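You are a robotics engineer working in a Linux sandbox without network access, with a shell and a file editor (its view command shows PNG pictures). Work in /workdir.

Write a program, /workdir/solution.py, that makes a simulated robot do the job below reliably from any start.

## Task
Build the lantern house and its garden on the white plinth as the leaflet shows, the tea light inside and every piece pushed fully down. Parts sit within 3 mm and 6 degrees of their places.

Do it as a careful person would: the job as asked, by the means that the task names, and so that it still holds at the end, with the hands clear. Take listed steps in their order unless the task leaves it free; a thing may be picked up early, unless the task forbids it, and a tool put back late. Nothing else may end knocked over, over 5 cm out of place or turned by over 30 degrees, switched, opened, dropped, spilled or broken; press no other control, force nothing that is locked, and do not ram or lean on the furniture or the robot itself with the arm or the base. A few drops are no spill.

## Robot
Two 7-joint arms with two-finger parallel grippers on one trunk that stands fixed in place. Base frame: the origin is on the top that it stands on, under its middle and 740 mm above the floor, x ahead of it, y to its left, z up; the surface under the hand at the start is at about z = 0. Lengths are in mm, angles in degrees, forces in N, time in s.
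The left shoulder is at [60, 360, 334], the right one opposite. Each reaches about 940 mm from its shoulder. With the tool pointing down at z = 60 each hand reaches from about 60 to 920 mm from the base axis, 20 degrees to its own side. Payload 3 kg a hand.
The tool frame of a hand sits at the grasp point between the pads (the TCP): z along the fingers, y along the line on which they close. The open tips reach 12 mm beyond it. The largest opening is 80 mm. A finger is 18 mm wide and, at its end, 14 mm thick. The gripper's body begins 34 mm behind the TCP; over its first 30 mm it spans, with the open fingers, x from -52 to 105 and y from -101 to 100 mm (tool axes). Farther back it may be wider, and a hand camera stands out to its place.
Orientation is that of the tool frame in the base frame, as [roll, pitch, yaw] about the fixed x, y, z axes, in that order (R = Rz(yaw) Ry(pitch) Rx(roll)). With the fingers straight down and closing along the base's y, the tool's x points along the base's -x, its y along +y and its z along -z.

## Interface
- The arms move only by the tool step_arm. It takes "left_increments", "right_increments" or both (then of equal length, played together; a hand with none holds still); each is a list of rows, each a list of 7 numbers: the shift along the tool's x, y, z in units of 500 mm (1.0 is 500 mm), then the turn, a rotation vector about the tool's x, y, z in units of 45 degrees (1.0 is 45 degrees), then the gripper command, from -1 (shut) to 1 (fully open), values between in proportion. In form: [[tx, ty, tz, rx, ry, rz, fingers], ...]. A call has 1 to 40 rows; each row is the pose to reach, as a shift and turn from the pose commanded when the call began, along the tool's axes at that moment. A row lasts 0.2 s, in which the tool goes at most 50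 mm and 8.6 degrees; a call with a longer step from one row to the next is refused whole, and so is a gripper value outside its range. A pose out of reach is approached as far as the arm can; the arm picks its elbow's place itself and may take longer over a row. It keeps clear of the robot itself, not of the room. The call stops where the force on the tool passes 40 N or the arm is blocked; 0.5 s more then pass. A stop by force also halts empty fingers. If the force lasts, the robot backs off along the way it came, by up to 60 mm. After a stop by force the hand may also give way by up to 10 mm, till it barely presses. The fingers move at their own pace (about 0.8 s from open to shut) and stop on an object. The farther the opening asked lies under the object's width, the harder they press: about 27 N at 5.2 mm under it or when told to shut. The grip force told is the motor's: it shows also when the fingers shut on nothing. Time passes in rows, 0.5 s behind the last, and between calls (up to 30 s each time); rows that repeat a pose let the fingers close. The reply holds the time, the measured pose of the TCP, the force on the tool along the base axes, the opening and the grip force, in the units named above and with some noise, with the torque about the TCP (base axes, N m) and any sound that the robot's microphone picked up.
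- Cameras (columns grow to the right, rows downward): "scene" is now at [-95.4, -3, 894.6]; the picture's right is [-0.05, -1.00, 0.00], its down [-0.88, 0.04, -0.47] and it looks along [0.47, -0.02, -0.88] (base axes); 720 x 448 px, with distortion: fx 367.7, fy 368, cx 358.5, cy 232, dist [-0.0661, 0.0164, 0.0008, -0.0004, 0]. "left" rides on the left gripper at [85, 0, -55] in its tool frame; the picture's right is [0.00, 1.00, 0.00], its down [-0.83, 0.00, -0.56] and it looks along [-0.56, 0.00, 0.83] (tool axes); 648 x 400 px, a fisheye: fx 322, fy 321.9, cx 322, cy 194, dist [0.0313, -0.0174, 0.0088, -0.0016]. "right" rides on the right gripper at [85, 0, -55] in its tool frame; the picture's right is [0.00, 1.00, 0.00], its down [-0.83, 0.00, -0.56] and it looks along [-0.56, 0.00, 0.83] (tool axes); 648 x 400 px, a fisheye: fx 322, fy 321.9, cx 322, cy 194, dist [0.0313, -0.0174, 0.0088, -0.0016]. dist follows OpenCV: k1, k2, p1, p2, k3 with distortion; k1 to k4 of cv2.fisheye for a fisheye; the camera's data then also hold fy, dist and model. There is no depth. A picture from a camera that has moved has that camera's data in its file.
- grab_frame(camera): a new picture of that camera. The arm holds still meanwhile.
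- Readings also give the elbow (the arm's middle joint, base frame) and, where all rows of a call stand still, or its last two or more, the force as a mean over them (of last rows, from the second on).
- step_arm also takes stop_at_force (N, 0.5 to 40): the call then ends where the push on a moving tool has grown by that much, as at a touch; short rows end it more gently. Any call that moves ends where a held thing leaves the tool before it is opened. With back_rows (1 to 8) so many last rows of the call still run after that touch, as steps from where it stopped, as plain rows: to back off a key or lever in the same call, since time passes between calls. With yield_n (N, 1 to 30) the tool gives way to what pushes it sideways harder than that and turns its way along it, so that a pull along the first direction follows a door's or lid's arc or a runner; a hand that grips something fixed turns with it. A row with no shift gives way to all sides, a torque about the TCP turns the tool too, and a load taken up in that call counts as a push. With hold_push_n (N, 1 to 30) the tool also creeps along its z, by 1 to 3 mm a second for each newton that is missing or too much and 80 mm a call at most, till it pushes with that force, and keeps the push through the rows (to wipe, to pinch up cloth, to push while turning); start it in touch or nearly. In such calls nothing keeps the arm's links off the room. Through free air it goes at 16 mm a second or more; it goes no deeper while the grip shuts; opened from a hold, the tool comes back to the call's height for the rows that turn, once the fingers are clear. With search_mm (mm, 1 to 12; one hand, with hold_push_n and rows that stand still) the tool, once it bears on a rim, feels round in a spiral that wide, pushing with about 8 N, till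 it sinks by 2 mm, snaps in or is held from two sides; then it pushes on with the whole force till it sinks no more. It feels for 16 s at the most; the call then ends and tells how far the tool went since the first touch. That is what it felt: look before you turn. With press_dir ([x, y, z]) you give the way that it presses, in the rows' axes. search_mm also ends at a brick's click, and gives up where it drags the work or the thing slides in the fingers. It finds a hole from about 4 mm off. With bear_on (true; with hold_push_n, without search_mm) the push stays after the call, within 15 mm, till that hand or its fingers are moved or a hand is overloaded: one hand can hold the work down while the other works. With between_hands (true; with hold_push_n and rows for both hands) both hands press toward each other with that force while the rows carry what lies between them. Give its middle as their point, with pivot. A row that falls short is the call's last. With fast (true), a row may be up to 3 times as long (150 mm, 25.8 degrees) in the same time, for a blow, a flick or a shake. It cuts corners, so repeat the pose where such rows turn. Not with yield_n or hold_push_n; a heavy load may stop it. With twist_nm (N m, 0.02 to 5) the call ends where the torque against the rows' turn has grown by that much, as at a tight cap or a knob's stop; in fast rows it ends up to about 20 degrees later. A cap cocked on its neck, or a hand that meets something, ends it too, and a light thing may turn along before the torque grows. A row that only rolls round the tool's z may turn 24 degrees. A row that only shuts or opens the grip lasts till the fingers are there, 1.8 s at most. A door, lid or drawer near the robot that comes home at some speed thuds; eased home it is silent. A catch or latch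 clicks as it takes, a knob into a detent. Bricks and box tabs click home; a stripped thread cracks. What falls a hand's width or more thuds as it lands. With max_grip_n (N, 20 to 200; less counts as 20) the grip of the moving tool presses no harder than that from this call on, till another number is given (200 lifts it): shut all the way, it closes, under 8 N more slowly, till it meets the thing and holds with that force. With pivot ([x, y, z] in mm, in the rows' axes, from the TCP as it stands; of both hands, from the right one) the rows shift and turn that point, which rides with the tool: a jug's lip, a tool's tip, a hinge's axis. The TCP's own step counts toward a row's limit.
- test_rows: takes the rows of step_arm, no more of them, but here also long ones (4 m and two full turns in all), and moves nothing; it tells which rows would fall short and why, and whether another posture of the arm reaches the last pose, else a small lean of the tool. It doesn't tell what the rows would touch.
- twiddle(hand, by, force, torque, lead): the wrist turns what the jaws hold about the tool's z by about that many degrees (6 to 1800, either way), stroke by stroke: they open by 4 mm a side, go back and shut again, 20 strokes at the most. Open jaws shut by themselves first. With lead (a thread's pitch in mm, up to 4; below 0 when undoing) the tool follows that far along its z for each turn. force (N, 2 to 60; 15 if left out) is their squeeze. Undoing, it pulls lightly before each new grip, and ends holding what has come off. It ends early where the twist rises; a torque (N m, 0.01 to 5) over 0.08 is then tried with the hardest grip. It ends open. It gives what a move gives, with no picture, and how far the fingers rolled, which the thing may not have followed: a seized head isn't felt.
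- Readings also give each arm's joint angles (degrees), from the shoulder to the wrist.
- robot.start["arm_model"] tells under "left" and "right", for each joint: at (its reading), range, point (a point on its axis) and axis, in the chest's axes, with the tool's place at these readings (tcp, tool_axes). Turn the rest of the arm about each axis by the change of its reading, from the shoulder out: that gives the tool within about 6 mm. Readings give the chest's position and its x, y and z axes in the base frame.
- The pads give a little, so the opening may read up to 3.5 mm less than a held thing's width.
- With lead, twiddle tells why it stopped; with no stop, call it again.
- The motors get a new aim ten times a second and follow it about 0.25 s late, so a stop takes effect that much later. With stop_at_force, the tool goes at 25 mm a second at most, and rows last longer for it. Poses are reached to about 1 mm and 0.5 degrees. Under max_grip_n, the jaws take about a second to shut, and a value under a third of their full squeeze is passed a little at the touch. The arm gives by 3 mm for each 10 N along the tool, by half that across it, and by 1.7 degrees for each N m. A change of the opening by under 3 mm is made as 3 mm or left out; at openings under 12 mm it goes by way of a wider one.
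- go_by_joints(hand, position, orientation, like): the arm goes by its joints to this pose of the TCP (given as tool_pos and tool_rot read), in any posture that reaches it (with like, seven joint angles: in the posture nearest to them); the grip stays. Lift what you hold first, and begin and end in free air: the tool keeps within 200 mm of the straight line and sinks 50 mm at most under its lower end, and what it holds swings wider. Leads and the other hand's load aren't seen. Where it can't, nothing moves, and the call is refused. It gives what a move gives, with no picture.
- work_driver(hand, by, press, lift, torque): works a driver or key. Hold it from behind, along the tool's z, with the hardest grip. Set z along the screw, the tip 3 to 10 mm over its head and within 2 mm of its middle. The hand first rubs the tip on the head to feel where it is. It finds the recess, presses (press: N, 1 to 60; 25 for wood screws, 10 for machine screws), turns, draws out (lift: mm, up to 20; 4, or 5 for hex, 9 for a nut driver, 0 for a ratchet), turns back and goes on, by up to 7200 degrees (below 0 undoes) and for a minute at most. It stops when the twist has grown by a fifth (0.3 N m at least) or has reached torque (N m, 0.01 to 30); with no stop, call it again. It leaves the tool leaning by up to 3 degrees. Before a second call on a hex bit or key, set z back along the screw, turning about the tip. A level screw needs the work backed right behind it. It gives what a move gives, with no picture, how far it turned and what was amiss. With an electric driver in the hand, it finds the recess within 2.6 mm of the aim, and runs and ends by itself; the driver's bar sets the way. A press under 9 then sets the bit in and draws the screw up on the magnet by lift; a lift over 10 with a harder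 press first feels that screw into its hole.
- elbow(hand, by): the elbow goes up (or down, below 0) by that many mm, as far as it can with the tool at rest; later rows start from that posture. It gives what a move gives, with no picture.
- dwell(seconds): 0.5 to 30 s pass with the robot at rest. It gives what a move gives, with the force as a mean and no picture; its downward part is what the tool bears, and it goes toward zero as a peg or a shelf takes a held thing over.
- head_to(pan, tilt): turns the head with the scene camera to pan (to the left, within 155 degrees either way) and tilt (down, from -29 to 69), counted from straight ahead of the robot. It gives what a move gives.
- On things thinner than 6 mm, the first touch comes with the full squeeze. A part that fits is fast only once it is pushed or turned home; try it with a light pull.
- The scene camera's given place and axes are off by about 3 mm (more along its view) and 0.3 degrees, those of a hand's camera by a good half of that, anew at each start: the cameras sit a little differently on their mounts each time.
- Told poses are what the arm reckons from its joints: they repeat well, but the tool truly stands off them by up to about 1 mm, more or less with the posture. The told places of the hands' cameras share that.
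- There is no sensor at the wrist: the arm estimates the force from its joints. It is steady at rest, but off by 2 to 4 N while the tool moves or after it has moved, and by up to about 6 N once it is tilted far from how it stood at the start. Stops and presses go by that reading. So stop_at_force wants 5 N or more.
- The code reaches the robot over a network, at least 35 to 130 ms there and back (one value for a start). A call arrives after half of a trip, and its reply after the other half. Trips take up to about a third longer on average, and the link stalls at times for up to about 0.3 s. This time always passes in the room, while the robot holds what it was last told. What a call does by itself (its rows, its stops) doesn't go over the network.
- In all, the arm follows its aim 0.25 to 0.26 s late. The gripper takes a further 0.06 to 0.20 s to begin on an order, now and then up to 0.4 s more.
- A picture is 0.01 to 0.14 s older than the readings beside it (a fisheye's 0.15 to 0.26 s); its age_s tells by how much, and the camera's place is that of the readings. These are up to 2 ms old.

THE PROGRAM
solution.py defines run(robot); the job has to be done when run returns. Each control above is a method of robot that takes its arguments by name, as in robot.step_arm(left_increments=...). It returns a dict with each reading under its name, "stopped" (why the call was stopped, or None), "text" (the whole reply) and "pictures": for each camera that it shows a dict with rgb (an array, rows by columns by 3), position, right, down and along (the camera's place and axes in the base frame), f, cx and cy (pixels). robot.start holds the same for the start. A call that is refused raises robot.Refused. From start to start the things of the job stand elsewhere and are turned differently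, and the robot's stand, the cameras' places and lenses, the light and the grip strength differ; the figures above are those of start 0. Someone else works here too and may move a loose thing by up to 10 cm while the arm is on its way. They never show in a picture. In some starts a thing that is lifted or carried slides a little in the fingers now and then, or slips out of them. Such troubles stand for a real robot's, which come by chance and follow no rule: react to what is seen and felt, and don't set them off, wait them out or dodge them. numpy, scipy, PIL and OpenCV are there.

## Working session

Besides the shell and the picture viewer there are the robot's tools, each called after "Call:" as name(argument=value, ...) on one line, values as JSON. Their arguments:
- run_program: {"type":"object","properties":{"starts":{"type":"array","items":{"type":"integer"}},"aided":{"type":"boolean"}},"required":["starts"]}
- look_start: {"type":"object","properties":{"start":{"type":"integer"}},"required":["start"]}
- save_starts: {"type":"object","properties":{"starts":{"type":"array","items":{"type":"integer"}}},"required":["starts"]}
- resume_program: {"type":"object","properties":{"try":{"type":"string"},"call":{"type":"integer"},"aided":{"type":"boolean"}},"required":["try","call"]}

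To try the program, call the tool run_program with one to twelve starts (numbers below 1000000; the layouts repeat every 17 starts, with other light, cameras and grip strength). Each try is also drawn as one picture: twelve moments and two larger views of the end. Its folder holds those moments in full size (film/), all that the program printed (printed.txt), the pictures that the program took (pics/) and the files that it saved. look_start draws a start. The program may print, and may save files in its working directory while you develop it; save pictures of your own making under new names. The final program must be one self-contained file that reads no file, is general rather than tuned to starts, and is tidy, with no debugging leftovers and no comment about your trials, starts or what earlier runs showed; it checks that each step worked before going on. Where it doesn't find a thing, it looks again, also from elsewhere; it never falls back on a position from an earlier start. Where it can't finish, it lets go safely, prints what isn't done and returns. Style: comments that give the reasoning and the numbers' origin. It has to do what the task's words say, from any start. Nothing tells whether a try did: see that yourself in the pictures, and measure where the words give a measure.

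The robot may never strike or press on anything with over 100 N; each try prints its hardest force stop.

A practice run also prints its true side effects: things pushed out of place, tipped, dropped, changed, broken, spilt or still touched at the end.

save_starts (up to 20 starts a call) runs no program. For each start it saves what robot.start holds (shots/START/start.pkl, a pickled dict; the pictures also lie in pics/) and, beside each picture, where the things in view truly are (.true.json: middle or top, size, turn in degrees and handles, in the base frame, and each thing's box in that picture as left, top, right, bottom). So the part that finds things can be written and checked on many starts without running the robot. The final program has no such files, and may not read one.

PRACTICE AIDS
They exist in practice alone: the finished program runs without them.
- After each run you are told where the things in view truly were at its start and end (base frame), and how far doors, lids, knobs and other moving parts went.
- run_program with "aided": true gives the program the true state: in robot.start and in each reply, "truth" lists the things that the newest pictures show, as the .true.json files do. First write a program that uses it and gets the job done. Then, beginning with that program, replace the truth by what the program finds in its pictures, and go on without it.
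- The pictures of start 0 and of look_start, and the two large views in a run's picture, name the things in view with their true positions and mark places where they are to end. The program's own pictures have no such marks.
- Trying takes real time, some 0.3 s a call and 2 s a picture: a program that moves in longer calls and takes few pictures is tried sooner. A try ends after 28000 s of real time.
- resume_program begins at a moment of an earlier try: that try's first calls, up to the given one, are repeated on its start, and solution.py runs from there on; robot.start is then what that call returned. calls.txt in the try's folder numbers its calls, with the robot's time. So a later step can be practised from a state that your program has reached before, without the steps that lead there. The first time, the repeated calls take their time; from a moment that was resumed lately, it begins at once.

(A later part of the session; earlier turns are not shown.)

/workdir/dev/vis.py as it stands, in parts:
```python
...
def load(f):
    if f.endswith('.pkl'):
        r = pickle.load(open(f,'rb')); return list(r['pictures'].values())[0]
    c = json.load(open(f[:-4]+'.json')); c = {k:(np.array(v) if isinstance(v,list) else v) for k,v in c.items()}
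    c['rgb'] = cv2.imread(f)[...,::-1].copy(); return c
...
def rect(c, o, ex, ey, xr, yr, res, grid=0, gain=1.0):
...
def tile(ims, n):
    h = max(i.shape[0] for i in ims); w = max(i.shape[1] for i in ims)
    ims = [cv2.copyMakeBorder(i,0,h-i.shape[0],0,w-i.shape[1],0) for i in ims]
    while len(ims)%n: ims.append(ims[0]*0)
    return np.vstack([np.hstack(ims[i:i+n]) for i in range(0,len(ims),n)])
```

```bash
cd /workdir; cut -c1-210 runs/004*/log.txt
```

```text
 right t 6.7 p [262.5  45.6 154.1] err [-0.5   0.38  0.77] [ 0.2  -0.09  0.04] f [ 0.1 -1.2 -0.4] tq [ 0.2  -0.35  0.04] w 80.0 0.1 q [37.4, 14.2, 29.8, 128.7, -18.1, 63.7, -10.5]
 right t 8.4 p [334.7  73.9 103.8] err [-0.3   0.6  -0.19] [ 0.1 -0.  -0.1] f [-0.5 -0.9  0.1] tq [-0.02 -0.45 -0.02] w 80.0 0.0 q [37.7, 28.2, 24.6, 116.4, -25.7, 63.3, -11.2]
 right t 10.4 p [190.1  33.8 104. ] err [0.1  0.5  0.01] [ 0.1 -0.  -0.1] f [-0.7 -0.5  0.1] tq [ 0.05 -0.29  0.12] w 80.0 0.0 q [41.1, 16.7, 32.3, 135.8, -18.7, 56.0, -1.7]
 right t 16.0 p [ 367.3 -463.7   91.3] err [-0.05  0.3  -0.08] [0.  0.  0.2] f [ 0.9 -0.3  0.2] tq [ 0.14 -0.05  0.11] w 80.0 0.0 q [-5.9, 7.6, -9.2, 149.8, -8.2, 52.0, -8.8]
 right t 21.5 p [ 331.6 -453.3   98.1] err [-0.52  0.05  0.68] [-0.1  -0.02 -0.1 ] f [0.2 0.6 0.3] tq [ 0.13 -0.16  0.21] w 80.0 0.1 q [95.5, 49.2, -90.0, 168.7, 80.4, 50.0, 10.4]
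 right t 24.8 p [ 532.9 -504.7   91.8] err [-0.45  0.3   0.42] [-0.09  0.1  -0.05] f [ 1.  -1.1  2.2] tq [-0.08 -0.15  0.09] w 80.0 0.1 q [42.6, 53.6, -62.5, 112.9, 36.6, 76.0, -41.3]
 right t 27.6 p [ 501.9 -508.7   97.9] err [-0.19 -0.08 -0.1 ] [ 0.14 -0.04 -0.12] f [-0.4  0.  -0.3] tq [0.03 0.   0.08] w 80.0 0.1 q [53.6, 48.2, -72.8, 133.2, 64.1, 62.1, -3.6]
 right t 33.0 p [359.4 -16.4 311.1] err [-0.6   0.16  0.26] [ 0.   -0.08 -0.06] f [0.8 0.4 0.1] tq [0.08 0.1  0.19] w 80.0 0.1 q [151.4, 54.3, -118.5, 148.6, 84.6, 75.9, -100.0]
at left t 37.9 p [440.4 244.9  96. ] err [ 0.4 -0.1  0. ] [ 0.1 -0.1 -0. ] f [ 0.6  0.4 -0.2] tq [-0.09  0.2   0.1 ] w 30.2 0.1 q [25.7, 5.2, -8.4, 156.6, 2.1, 18.2, -74.7]
shut left t 39.1 p [440.4 244.9  96. ] err [ 0.4 -0.1  0. ] [ 0.  -0.2 -0. ] f [0.7 0.3 0. ] tq [-0.09  0.2   0.09] w 3.6 35.3 q [25.7, 5.1, -8.4, 156.6, 2.1, 18.2, -74.7]
lifted left t 40.8 p [440.2 244.6 116.5] err [ 0.2 -0.4  0.5] [ 0.  -0.2 -0. ] f [ 0.1  0.9 -0.1] tq [-0.2   0.12  0.03] w 3.6 34.9 q [25.7, 1.2, -8.7, 156.9, 0.2, 21.8, -73.3]
 left t 45.6 p [359.   70.4 260.9] err [-1.  10.4 -9.1] [-3.9  -0.78 -0.53] f [ -4.4  35.5 -15.9] tq [-2.88 -0.45 -0.54] w 3.6 34.8 q [23.7, -19.8, 20.1, 150.7, 12.8, 45.4, 33.6]
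back left t 52.2 p [440.2 245.2  96.1] err [0.2 0.2 0.1] [0.2 0.1 0.1] f [ 0.5 -0.5  0.7] tq [0.05 0.02 0.2 ] w 3.6 35.0 q [24.5, 5.1, -7.3, 156.5, 1.4, 18.6, -74.0]
[]
at left t 58.1 p [309.7 245.  152.3] err [ -0.3   0.  100.3] [-0.1 -0.1  0.1] f [ 0.2 -1.2  1.7] tq [0.07 0.   0.01] w 29.4 0.1 q [70.1, -45.1, -63.4, 173.8, -58.3, 48.0, -27.2]
shut left t 59.3 p [309.9 245.  152.5] err [-1.000e-01  0.000e+00  1.005e+02] [-0.1 -0.1  0.1] f [ 0.3 -1.1  1.8] tq [0.08 0.02 0.01] w 0.0 27.3 q [70.1, -45.1, -63.3, 173.8, -58.2, 48.0, -27.3]
lifted left t 61.0 p [309.7 244.8 172.8] err [ -0.3  -0.2 100.8] [-0.1 -0.1  0.1] f [1.1 0.9 0.3] tq [-0.06  0.16 -0.1 ] w 0.0 27.3 q [68.0, -49.8, -58.9, 173.5, -54.7, 53.2, -28.8]
 left t 66.0 p [360.2  59.7 371.9] err [  0.2  -0.3 101.9] [-0.6 -0.1  0.1] f [0.3 2.2 3.7] tq [-0.33  0.13 -0.03] w 0.0 26.8 q [67.9, -25.1, -20.6, 136.9, -9.0, 66.5, 52.7]
back left t 72.9 p [309.8 245.  152.4] err [ -0.2   0.  100.4] [-0.  -0.  -0.1] f [0.8 0.7 0.6] tq [-0.11  0.22  0.09] w 0.0 26.8 q [69.9, -44.6, -63.0, 173.8, -57.8, 47.7, -27.7]
[]
at left t 79.6 p [375.  374.9 166.3] err [ 0.000e+00 -1.000e-01  1.003e+02] [-0.  -0.  -0.1] f [0.  0.2 0.6] tq [-0.05  0.07  0.12] w 30.0 0.2 q [60.6, -62.2, -76.5, 164.6, -69.5, 66.8, -45.9]
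shut left t 80.8 p [375.  375.  166.3] err [  0.    0.  100.3] [-0.  -0.  -0.1] f [0.  0.3 0.7] tq [-0.04  0.06  0.13] w 0.0 27.2 q [60.5, -62.2, -76.5, 164.6, -69.5, 66.8, -45.9]
lifted left t 82.5 p [374.8 375.3 186.4] err [ -0.2   0.3 100.4] [-0.  -0.  -0.1] f [ 0.1  1.5 -0.3] tq [-0.21  0.09  0.06] w 0.0 27.6 q [59.0, -63.6, -72.1, 164.3, -65.6, 69.3, -47.1]
 left t 87.5 p [359.3  59.4 371.9] err [ -0.7  -0.6 101.9] [-0.5 -0.   0.2] f [-0.1  2.   4. ] tq [-0.35  0.1   0.05] w 0.0 27.8 q [68.9, -25.3, -21.4, 136.9, -9.4, 66.7, 53.3]
back left t 94.3 p [375.4 375.5 166.6] err [  0.4   0.5 100.6] [-0.   0.1  0.2] f [ 0.3 -0.9  1.1] tq [0.03 0.12 0.09] w 0.0 27.7 q [60.5, -61.7, -76.4, 164.4, -69.0, 66.5, -45.8]
[]
 left t 106.2 p [359.8  15.9 411.3] err [ -0.2   -0.66 100.46] [0.2  0.08 0.04] f [ 1.1  1.2 -0.8] tq [-0.05  0.26 -0.1 ] w 30.0 0.1 q [98.0, -48.4, -50.1, 146.3, -20.9, 41.0, -27.2]
at right t 111.5 p [ 440.3 -385.4   66.2] err [ 0.3 -0.4  0.2] [ 0.1 -0.1 -0.1] f [-0.4 -0.2 -0.2] tq [ 0.11 -0.06  0.24] w 29.8 0.0 q [56.4, 17.7, -49.9, 155.4, 46.9, 18.6, -127.5]
shut right t 112.8 p [ 440.1 -384.6   66.2] err [0.1 0.4 0.2] [ 0.1 -0.  -0.1] f [-0.2  0.4  0.3] tq [ 0.04 -0.05  0.13] w 3.6 35.7 q [56.4, 17.6, -49.9, 155.4, 46.9, 18.6, -127.4]
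lifted right t 114.4 p [ 440.  -384.9   85.7] err [ 0.   0.1 -0.3] [ 0.1 -0.  -0.1] f [ 0.1  0.4 -1. ] tq [-0.23 -0.24  0.14] w 3.6 34.8 q [64.6, 13.4, -60.1, 157.2, 36.9, 19.7, -120.0]
 right t 120.5 p [366.6 -86.3 267. ] err [  6.6 -26.3  -3. ] [ 0.21 -0.09  7.7 ] f [-0.7  0.6 -0.9] tq [-0.05 -0.17  0.12] w 3.6 35.2 q [159.8, 37.1, -119.8, 146.9, 37.6, 59.6, 5.2]
STOP stopped in row 4 (right hand): the force on the tool changed by as much as was asked; the commanded pose now lies on the row's line, as far along as the tool got
back right t 126.7 p [ 489.7 -400.1   83. ] err [0. 0. 0.] [0. 0. 0.] f [-0.4 -2.5  5.1] tq [ 0.12 -0.16  0.09] w 3.6 35.0 q [128.0, -16.1, -138.9, 148.9, -29.9, 21.1, -81.1]
[]
at right t 132.2 p [ 312.5 -384.2  220.1] err [  2.5   0.8 182.1] [-0.1  0.4  0.4] f [1.  0.3 1.2] tq [-0.09  0.05  0.07] w 29.6 0.1 q [131.7, 67.8, -126.9, 173.7, 50.9, 71.9, -133.3]
shut right t 133.5 p [ 312.5 -384.2  220.1] err [  2.5   0.8 182.1] [-0.1  0.4  0.4] f [1.  0.3 1.2] tq [-0.09  0.05  0.07] w 0.0 27.3 q [131.7, 67.8, -126.9, 173.7, 50.9, 71.9, -133.3]
lifted right t 135.1 p [ 312.  -384.5  239.4] err [  2.    0.5 181.4] [-0.   0.4  0.4] f [-0.2 -0.2 -0.3] tq [ 0.16 -0.26  0.08] w 0.0 27.1 q [132.4, 68.8, -131.3, 172.4, 46.5, 74.2, -132.0]
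STOP stopped in row 13 (left hand): the force on the tool passed its limit at 41 N (the readings are from after the stop) (hand on the other arm); the commanded pose is now the measured one
 right t 140.1 p [360.6 -74.4 452.8] err [0. 0. 0.] [0. 0. 0.] f [-0.3  0.2  1.7] tq [-0.1  -0.18  0.04] w 0.0 27.0 q [133.6, 68.5, -128.7, 123.2, 50.8, 106.7, -5.5]
back right t 144.9 p [ 307.7 -387.   231.9] err [ -2.3  -2.  193.9] [-0.4  0.3 -0.3] f [ 0.5 -0.1 -0.7] tq [-0.02 -0.07  0.08] w 0.0 27.6 q [132.4, 69.7, -129.9, 173.7, 48.0, 73.8, -132.0]
[]
```

```bash
cd /workdir; python3 - <<'EOF'
import sys; sys.path.insert(0,'dev')
from vis import *
d='runs/004_start16/'
ims=[load(d+n+'.pkl')['rgb'][::-1,::-1,::-1] for n in ['pl0','pl1','lie0','lie1','lie2','lie3','door_own','door','pale_own']]
cv2.imwrite('pics/a.png',tile(ims,3))
r=pickle.load(open(d+'door.pkl','rb')); print(r['text']); print(r['last']['text'][-400:]); print([t for t in r['truth'] if 'door' in t['name']])
r=pickle.load(open(d+'lie2.pkl','rb'));print([t for t in r['truth'] if 'snow' in t['name'] or 'chim' in t['name']])
EOF
```

```text
taken
 [7.18, -34.16, 15.75]
right_wrist_torque: [2.51, 0.91, 0.69]
right_width: 80.0
right_finger_force: 0.0
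right_joint angles: [151.4, 52.8, -121.5, 150.1, 86.3, 77.0, -102.9]
right_elbow: [-104.2, -190.1, 560.0]
left joints allow a turn about the tool's z of: [260.0, -90.0]
chest position: [-0.1, -0.0, 334.2]
chest axes: [[1.0, 0.0, 0.0], [0.0, 1.0, 0.0], [0.0, 0.0, 1.0]]
head pan, tilt: [0.8, 64.1]
[{'name': 'door gable', 'centre': [359.0, 68.0, 227.0], 'size': [100.0, 4.0, 108.0], 'yaw': 0.0, 'tilt': 4, 'foot_top_z': [173.0, 282.0]}]
[{'name': 'brick chimney', 'centre': [334.0, -464.0, 12.0], 'size': [25.0, 25.0, 44.0], 'yaw': -93.0, 'tilt': 88, 'foot_top_z': [-1.0, 25.0]}, {'name': 'wooden snowman', 'centre': [500.0, -505.0, 13.0], 'size': [26.0, 26.0, 68.0], 'yaw': 180.0, 'tilt': 94, 'foot_top_z': [-5.0, 30.0]}]
```

View /workdir/pics/a.png

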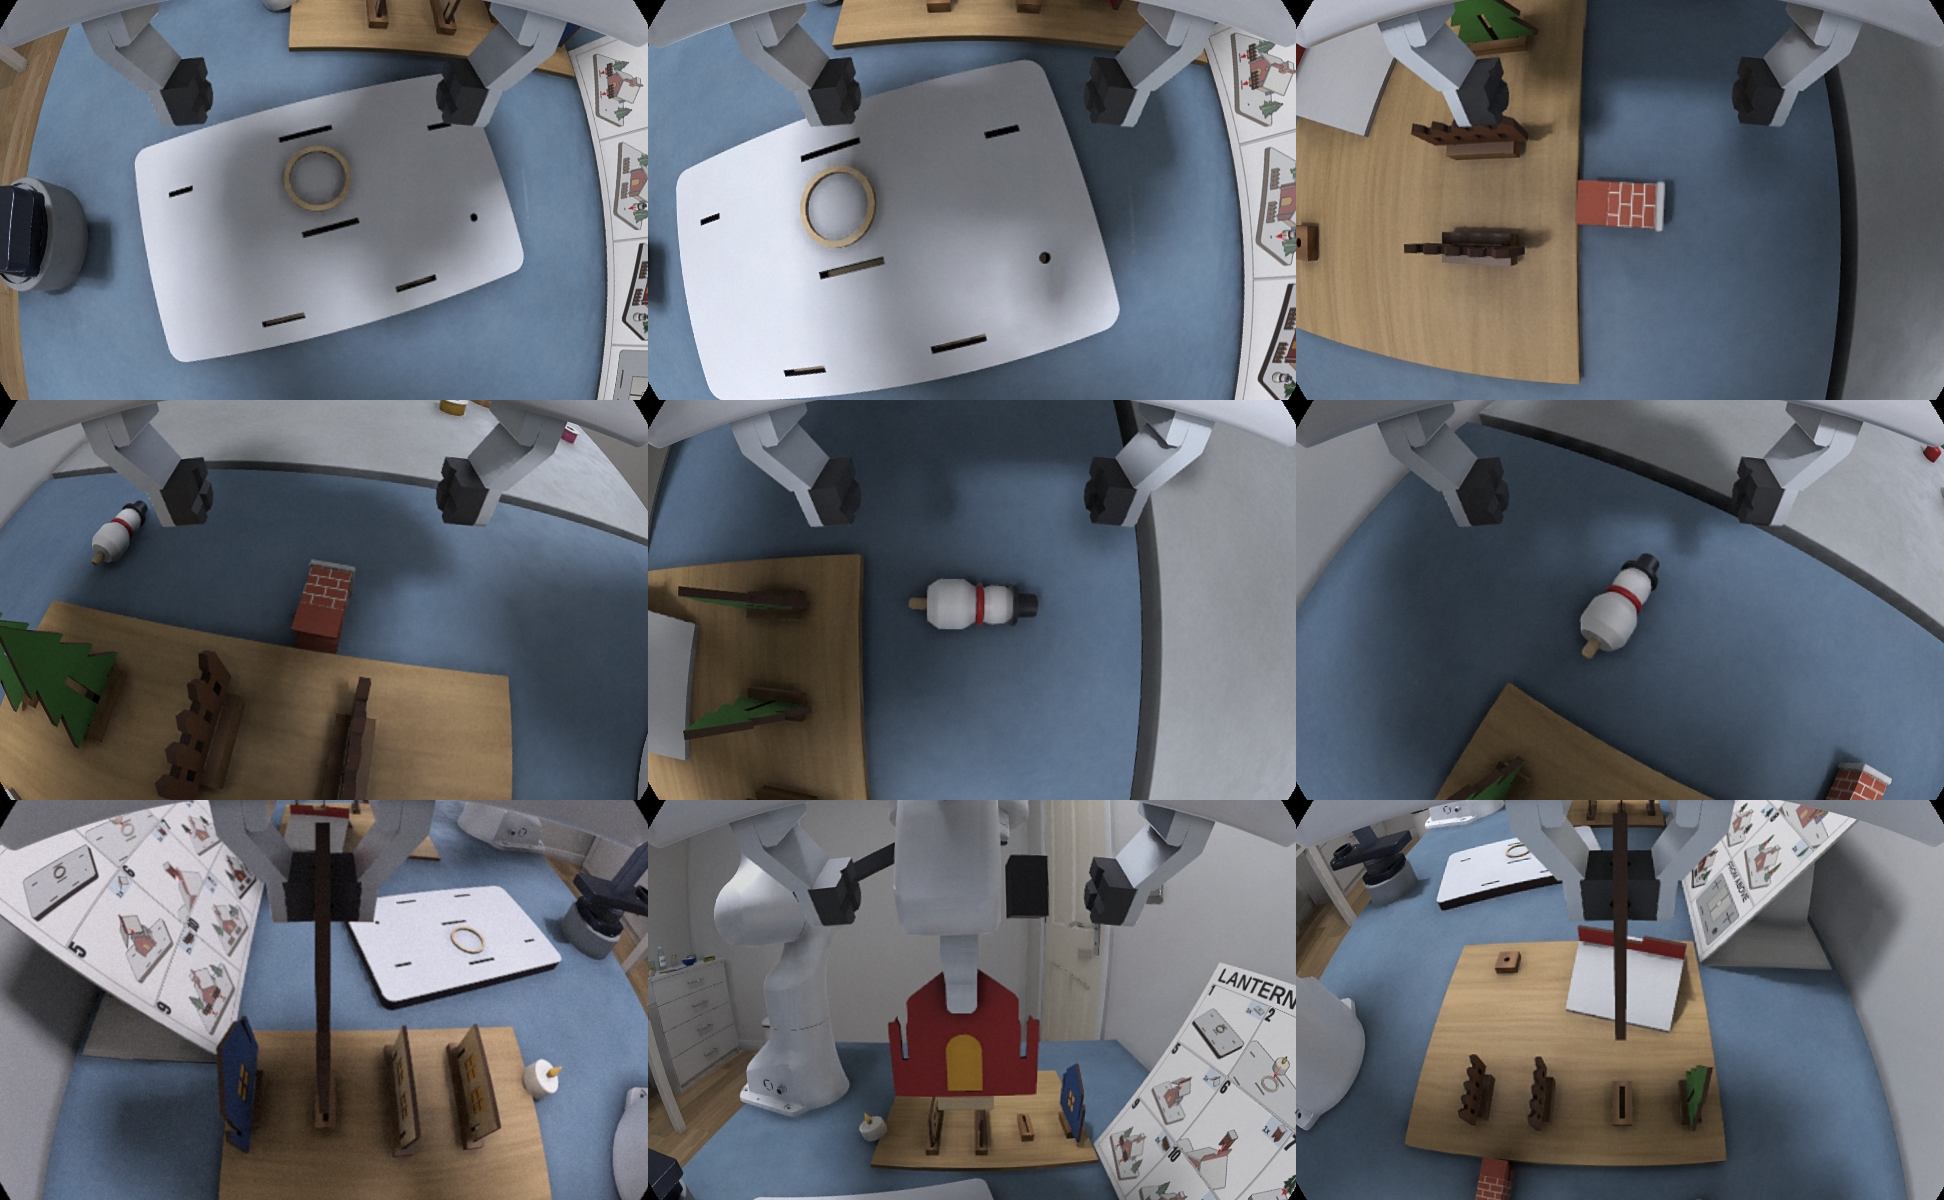

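View /workdir/runs/004_start16/film.png

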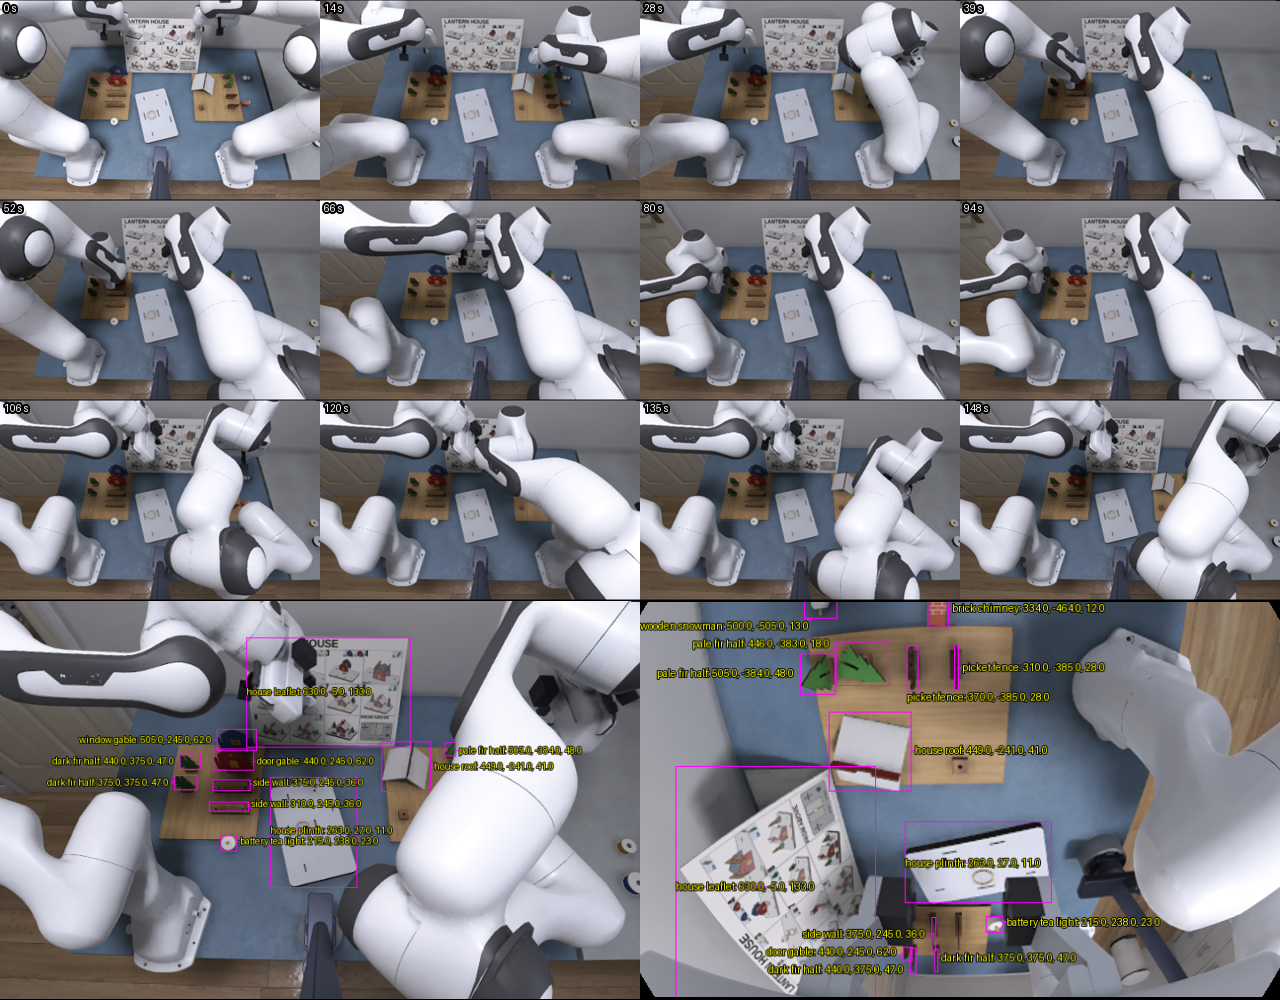

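```bash
cd /workdir; python3 - <<'EOF'
import sys; sys.path.insert(0,'dev')
from vis import *
from scipy.spatial.transform import Rotation as Rot
d='runs/004_start16/'
a=np.radians(15); ex=[np.cos(a),np.sin(a),0]; ey=[-np.sin(a),np.cos(a),0]
for n in ['pl0','pl1','pl2']:
    c=load(d+n+'.pkl')
    im=rect(c,[263,27,22],ex,ey,(-150,150),(-95,95),8)
    g=cv2.cvtColor(im,cv2.COLOR_BGR2GRAY).astype(np.float32); bg=cv2.morphologyEx(g,cv2.MORPH_CLOSE,np.ones((81,81)))
    m=(g<0.55*bg).astype(np.uint8)
    cs,_=cv2.findContours(m,cv2.RETR_LIST,cv2.CHAIN_APPROX_NONE)
    print(n)
    for k in cs:
        if 1000<cv2.contourArea(k)<20000:
            (u,v),(w,h),an=cv2.minAreaRect(k); print('  ',round(u/8-150,1),round(95-v/8,1),round(max(w,h)/8,1),round(min(w,h)/8,1),round(an,1))
c=load(d+'pl1.pkl')
A=rect(c,[263,27,22],ex,ey,(-40,145),(-90,90),5,10,1.3)
r=pickle.load(open(d+'door.pkl','rb'))['last']; R=Rot.from_euler('xyz',r['left_tool_rot'],degrees=True).as_matrix(); p=np.array(r['left_tool_pos'])
B=rect(load(d+'door.pkl'),p+R@[0,-2,88],-R[:,0],-R[:,2],(-60,60),(-10,118),7,10,1.6)
cv2.imwrite('pics/a.png',tile([A,B],2))
EOF
```

```text
pl0
   45.2 -67.7 29.6 4.2 89.7
   -48.6 -67.5 29.8 4.1 0.5
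   101.1 -35.6 5.8 5.6 90.0
   -1.5 -14.8 39.5 4.3 0.3
   -101.0 38.2 20.0 4.2 0.4
   97.7 38.3 19.1 10.9 72.1
   -1.4 55.4 39.2 4.2 90.0
   115.2 69.4 11.9 6.0 86.6
   -94.5 92.9 9.5 4.1 90.0
pl1
   8.2 -92.4 30.1 4.9 90.0
   47.1 -67.2 29.6 4.1 0.5
   -46.2 -67.0 29.5 4.2 0.3
   102.6 -35.2 6.0 5.9 90.0
   0.5 -14.6 39.2 4.1 90.0
   19.8 13.0 25.6 4.0 22.5
   99.8 37.6 19.8 4.2 90.0
   -98.4 38.2 19.9 4.2 0.5
   -11.4 27.3 37.1 14.9 29.7
   0.8 55.3 39.3 4.2 0.3
pl2
   -142.1 -93.5 15.9 2.8 90.0
   42.9 -67.0 29.5 4.2 90.0
   -50.4 -66.8 29.6 4.2 0.3
   98.2 -35.1 5.8 5.8 63.4
   -3.7 -14.5 39.4 4.2 90.0
   11.0 12.2 27.6 7.3 35.9
   -142.1 12.0 37.8 4.2 0.5
   -22.1 16.7 33.9 7.7 76.3
   95.5 37.7 19.8 4.1 90.0
   -102.6 38.2 19.9 4.2 90.0
   1.5 39.6 10.1 5.9 66.2
   -5.8 55.4 34.8 4.3 0.4
   38.2 57.5 27.2 6.5 77.8
   97.9 73.3 13.1 7.6 90.0
```

View /workdir/pics/a.png

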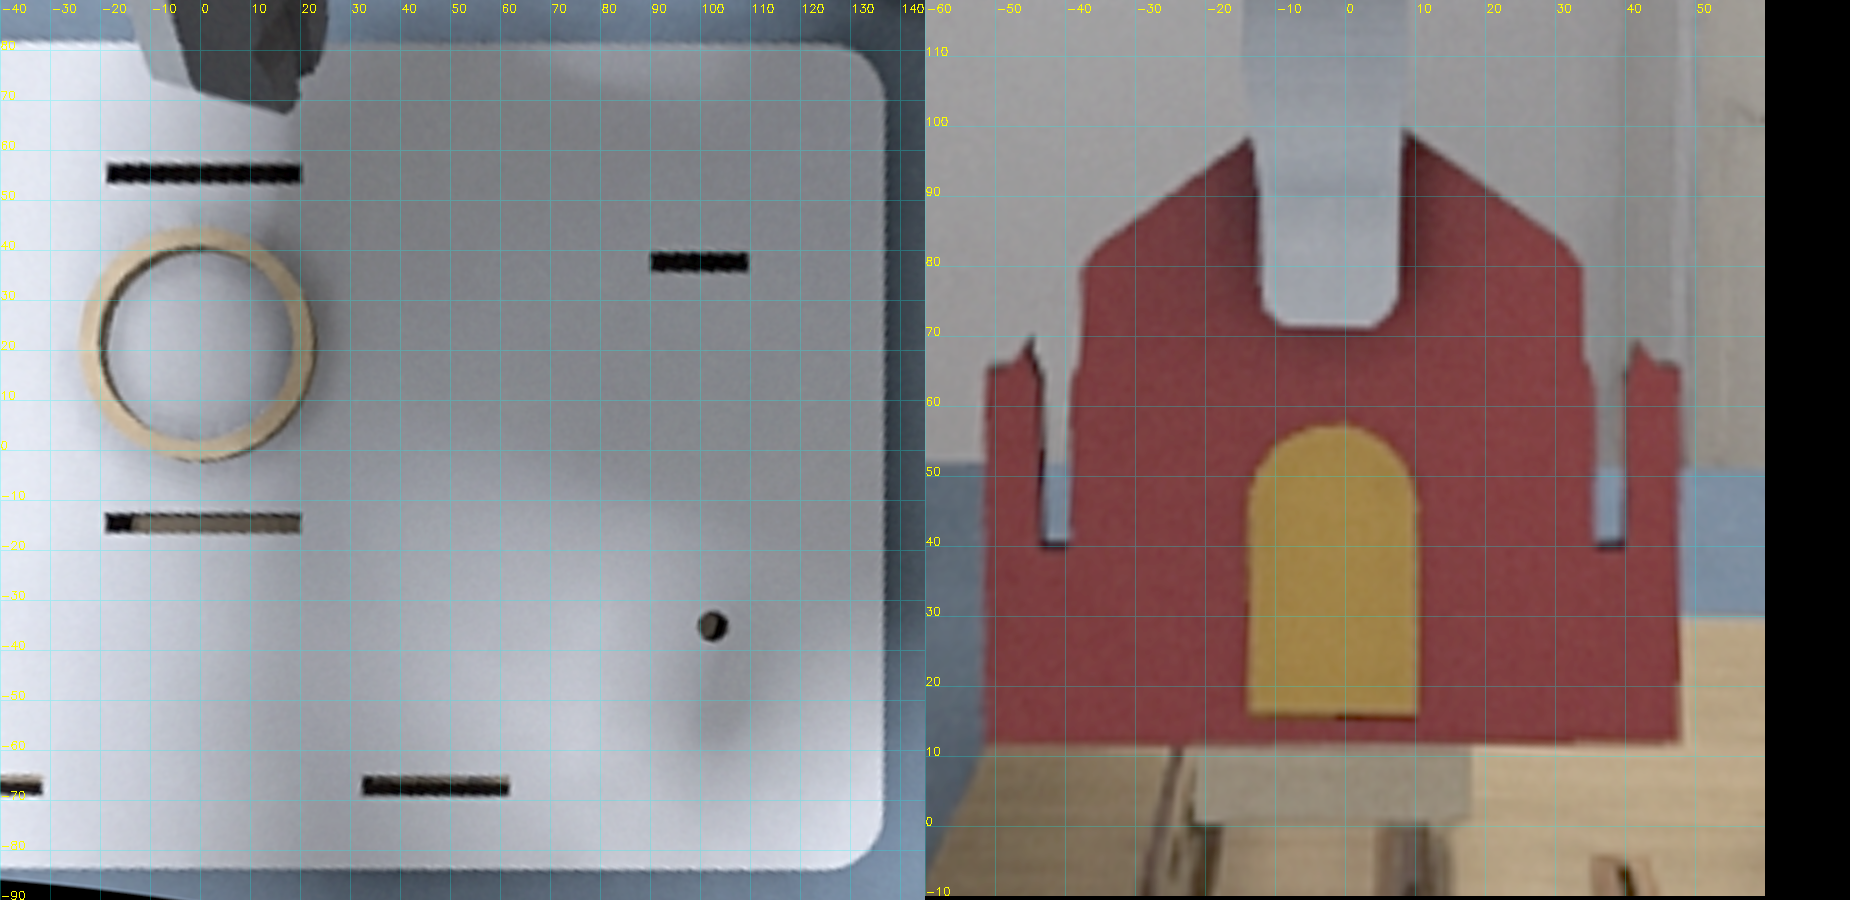

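```bash
cd /workdir; python3 - <<'EOF'
import sys; sys.path.insert(0,'dev')
from vis import *
from scipy.spatial.transform import Rotation as Rot
d='runs/004_start16/'
r=pickle.load(open(d+'door.pkl','rb'))['last']; R=Rot.from_euler('xyz',r['left_tool_rot'],degrees=True).as_matrix(); p=np.array(r['left_tool_pos'])
A=rect(load(d+'door.pkl'),p,-R[:,0],-R[:,2],(-120,80),(-30,130),3,10,1.6)
B=rect(load('shots/16/pics/000_scene.png'),[0,0,0],[0,-1,0],[1,0,0],(-800,900),(-250,900),0.5,100,1.3)
C=rect(load(d+'door_own.pkl'),[0,0,0],[1,0,0],[0,0,1],(-300,200),(-50,400),1,50,1.3)
D=rect(load(d+'pale_own.pkl'),[0,0,0],[1,0,0],[0,0,1],(-300,200),(-50,400),1,50,1.3)
cv2.imwrite('pics/a.png',tile([A,B,C,D],2))
EOF
```

```text
(no output)
```

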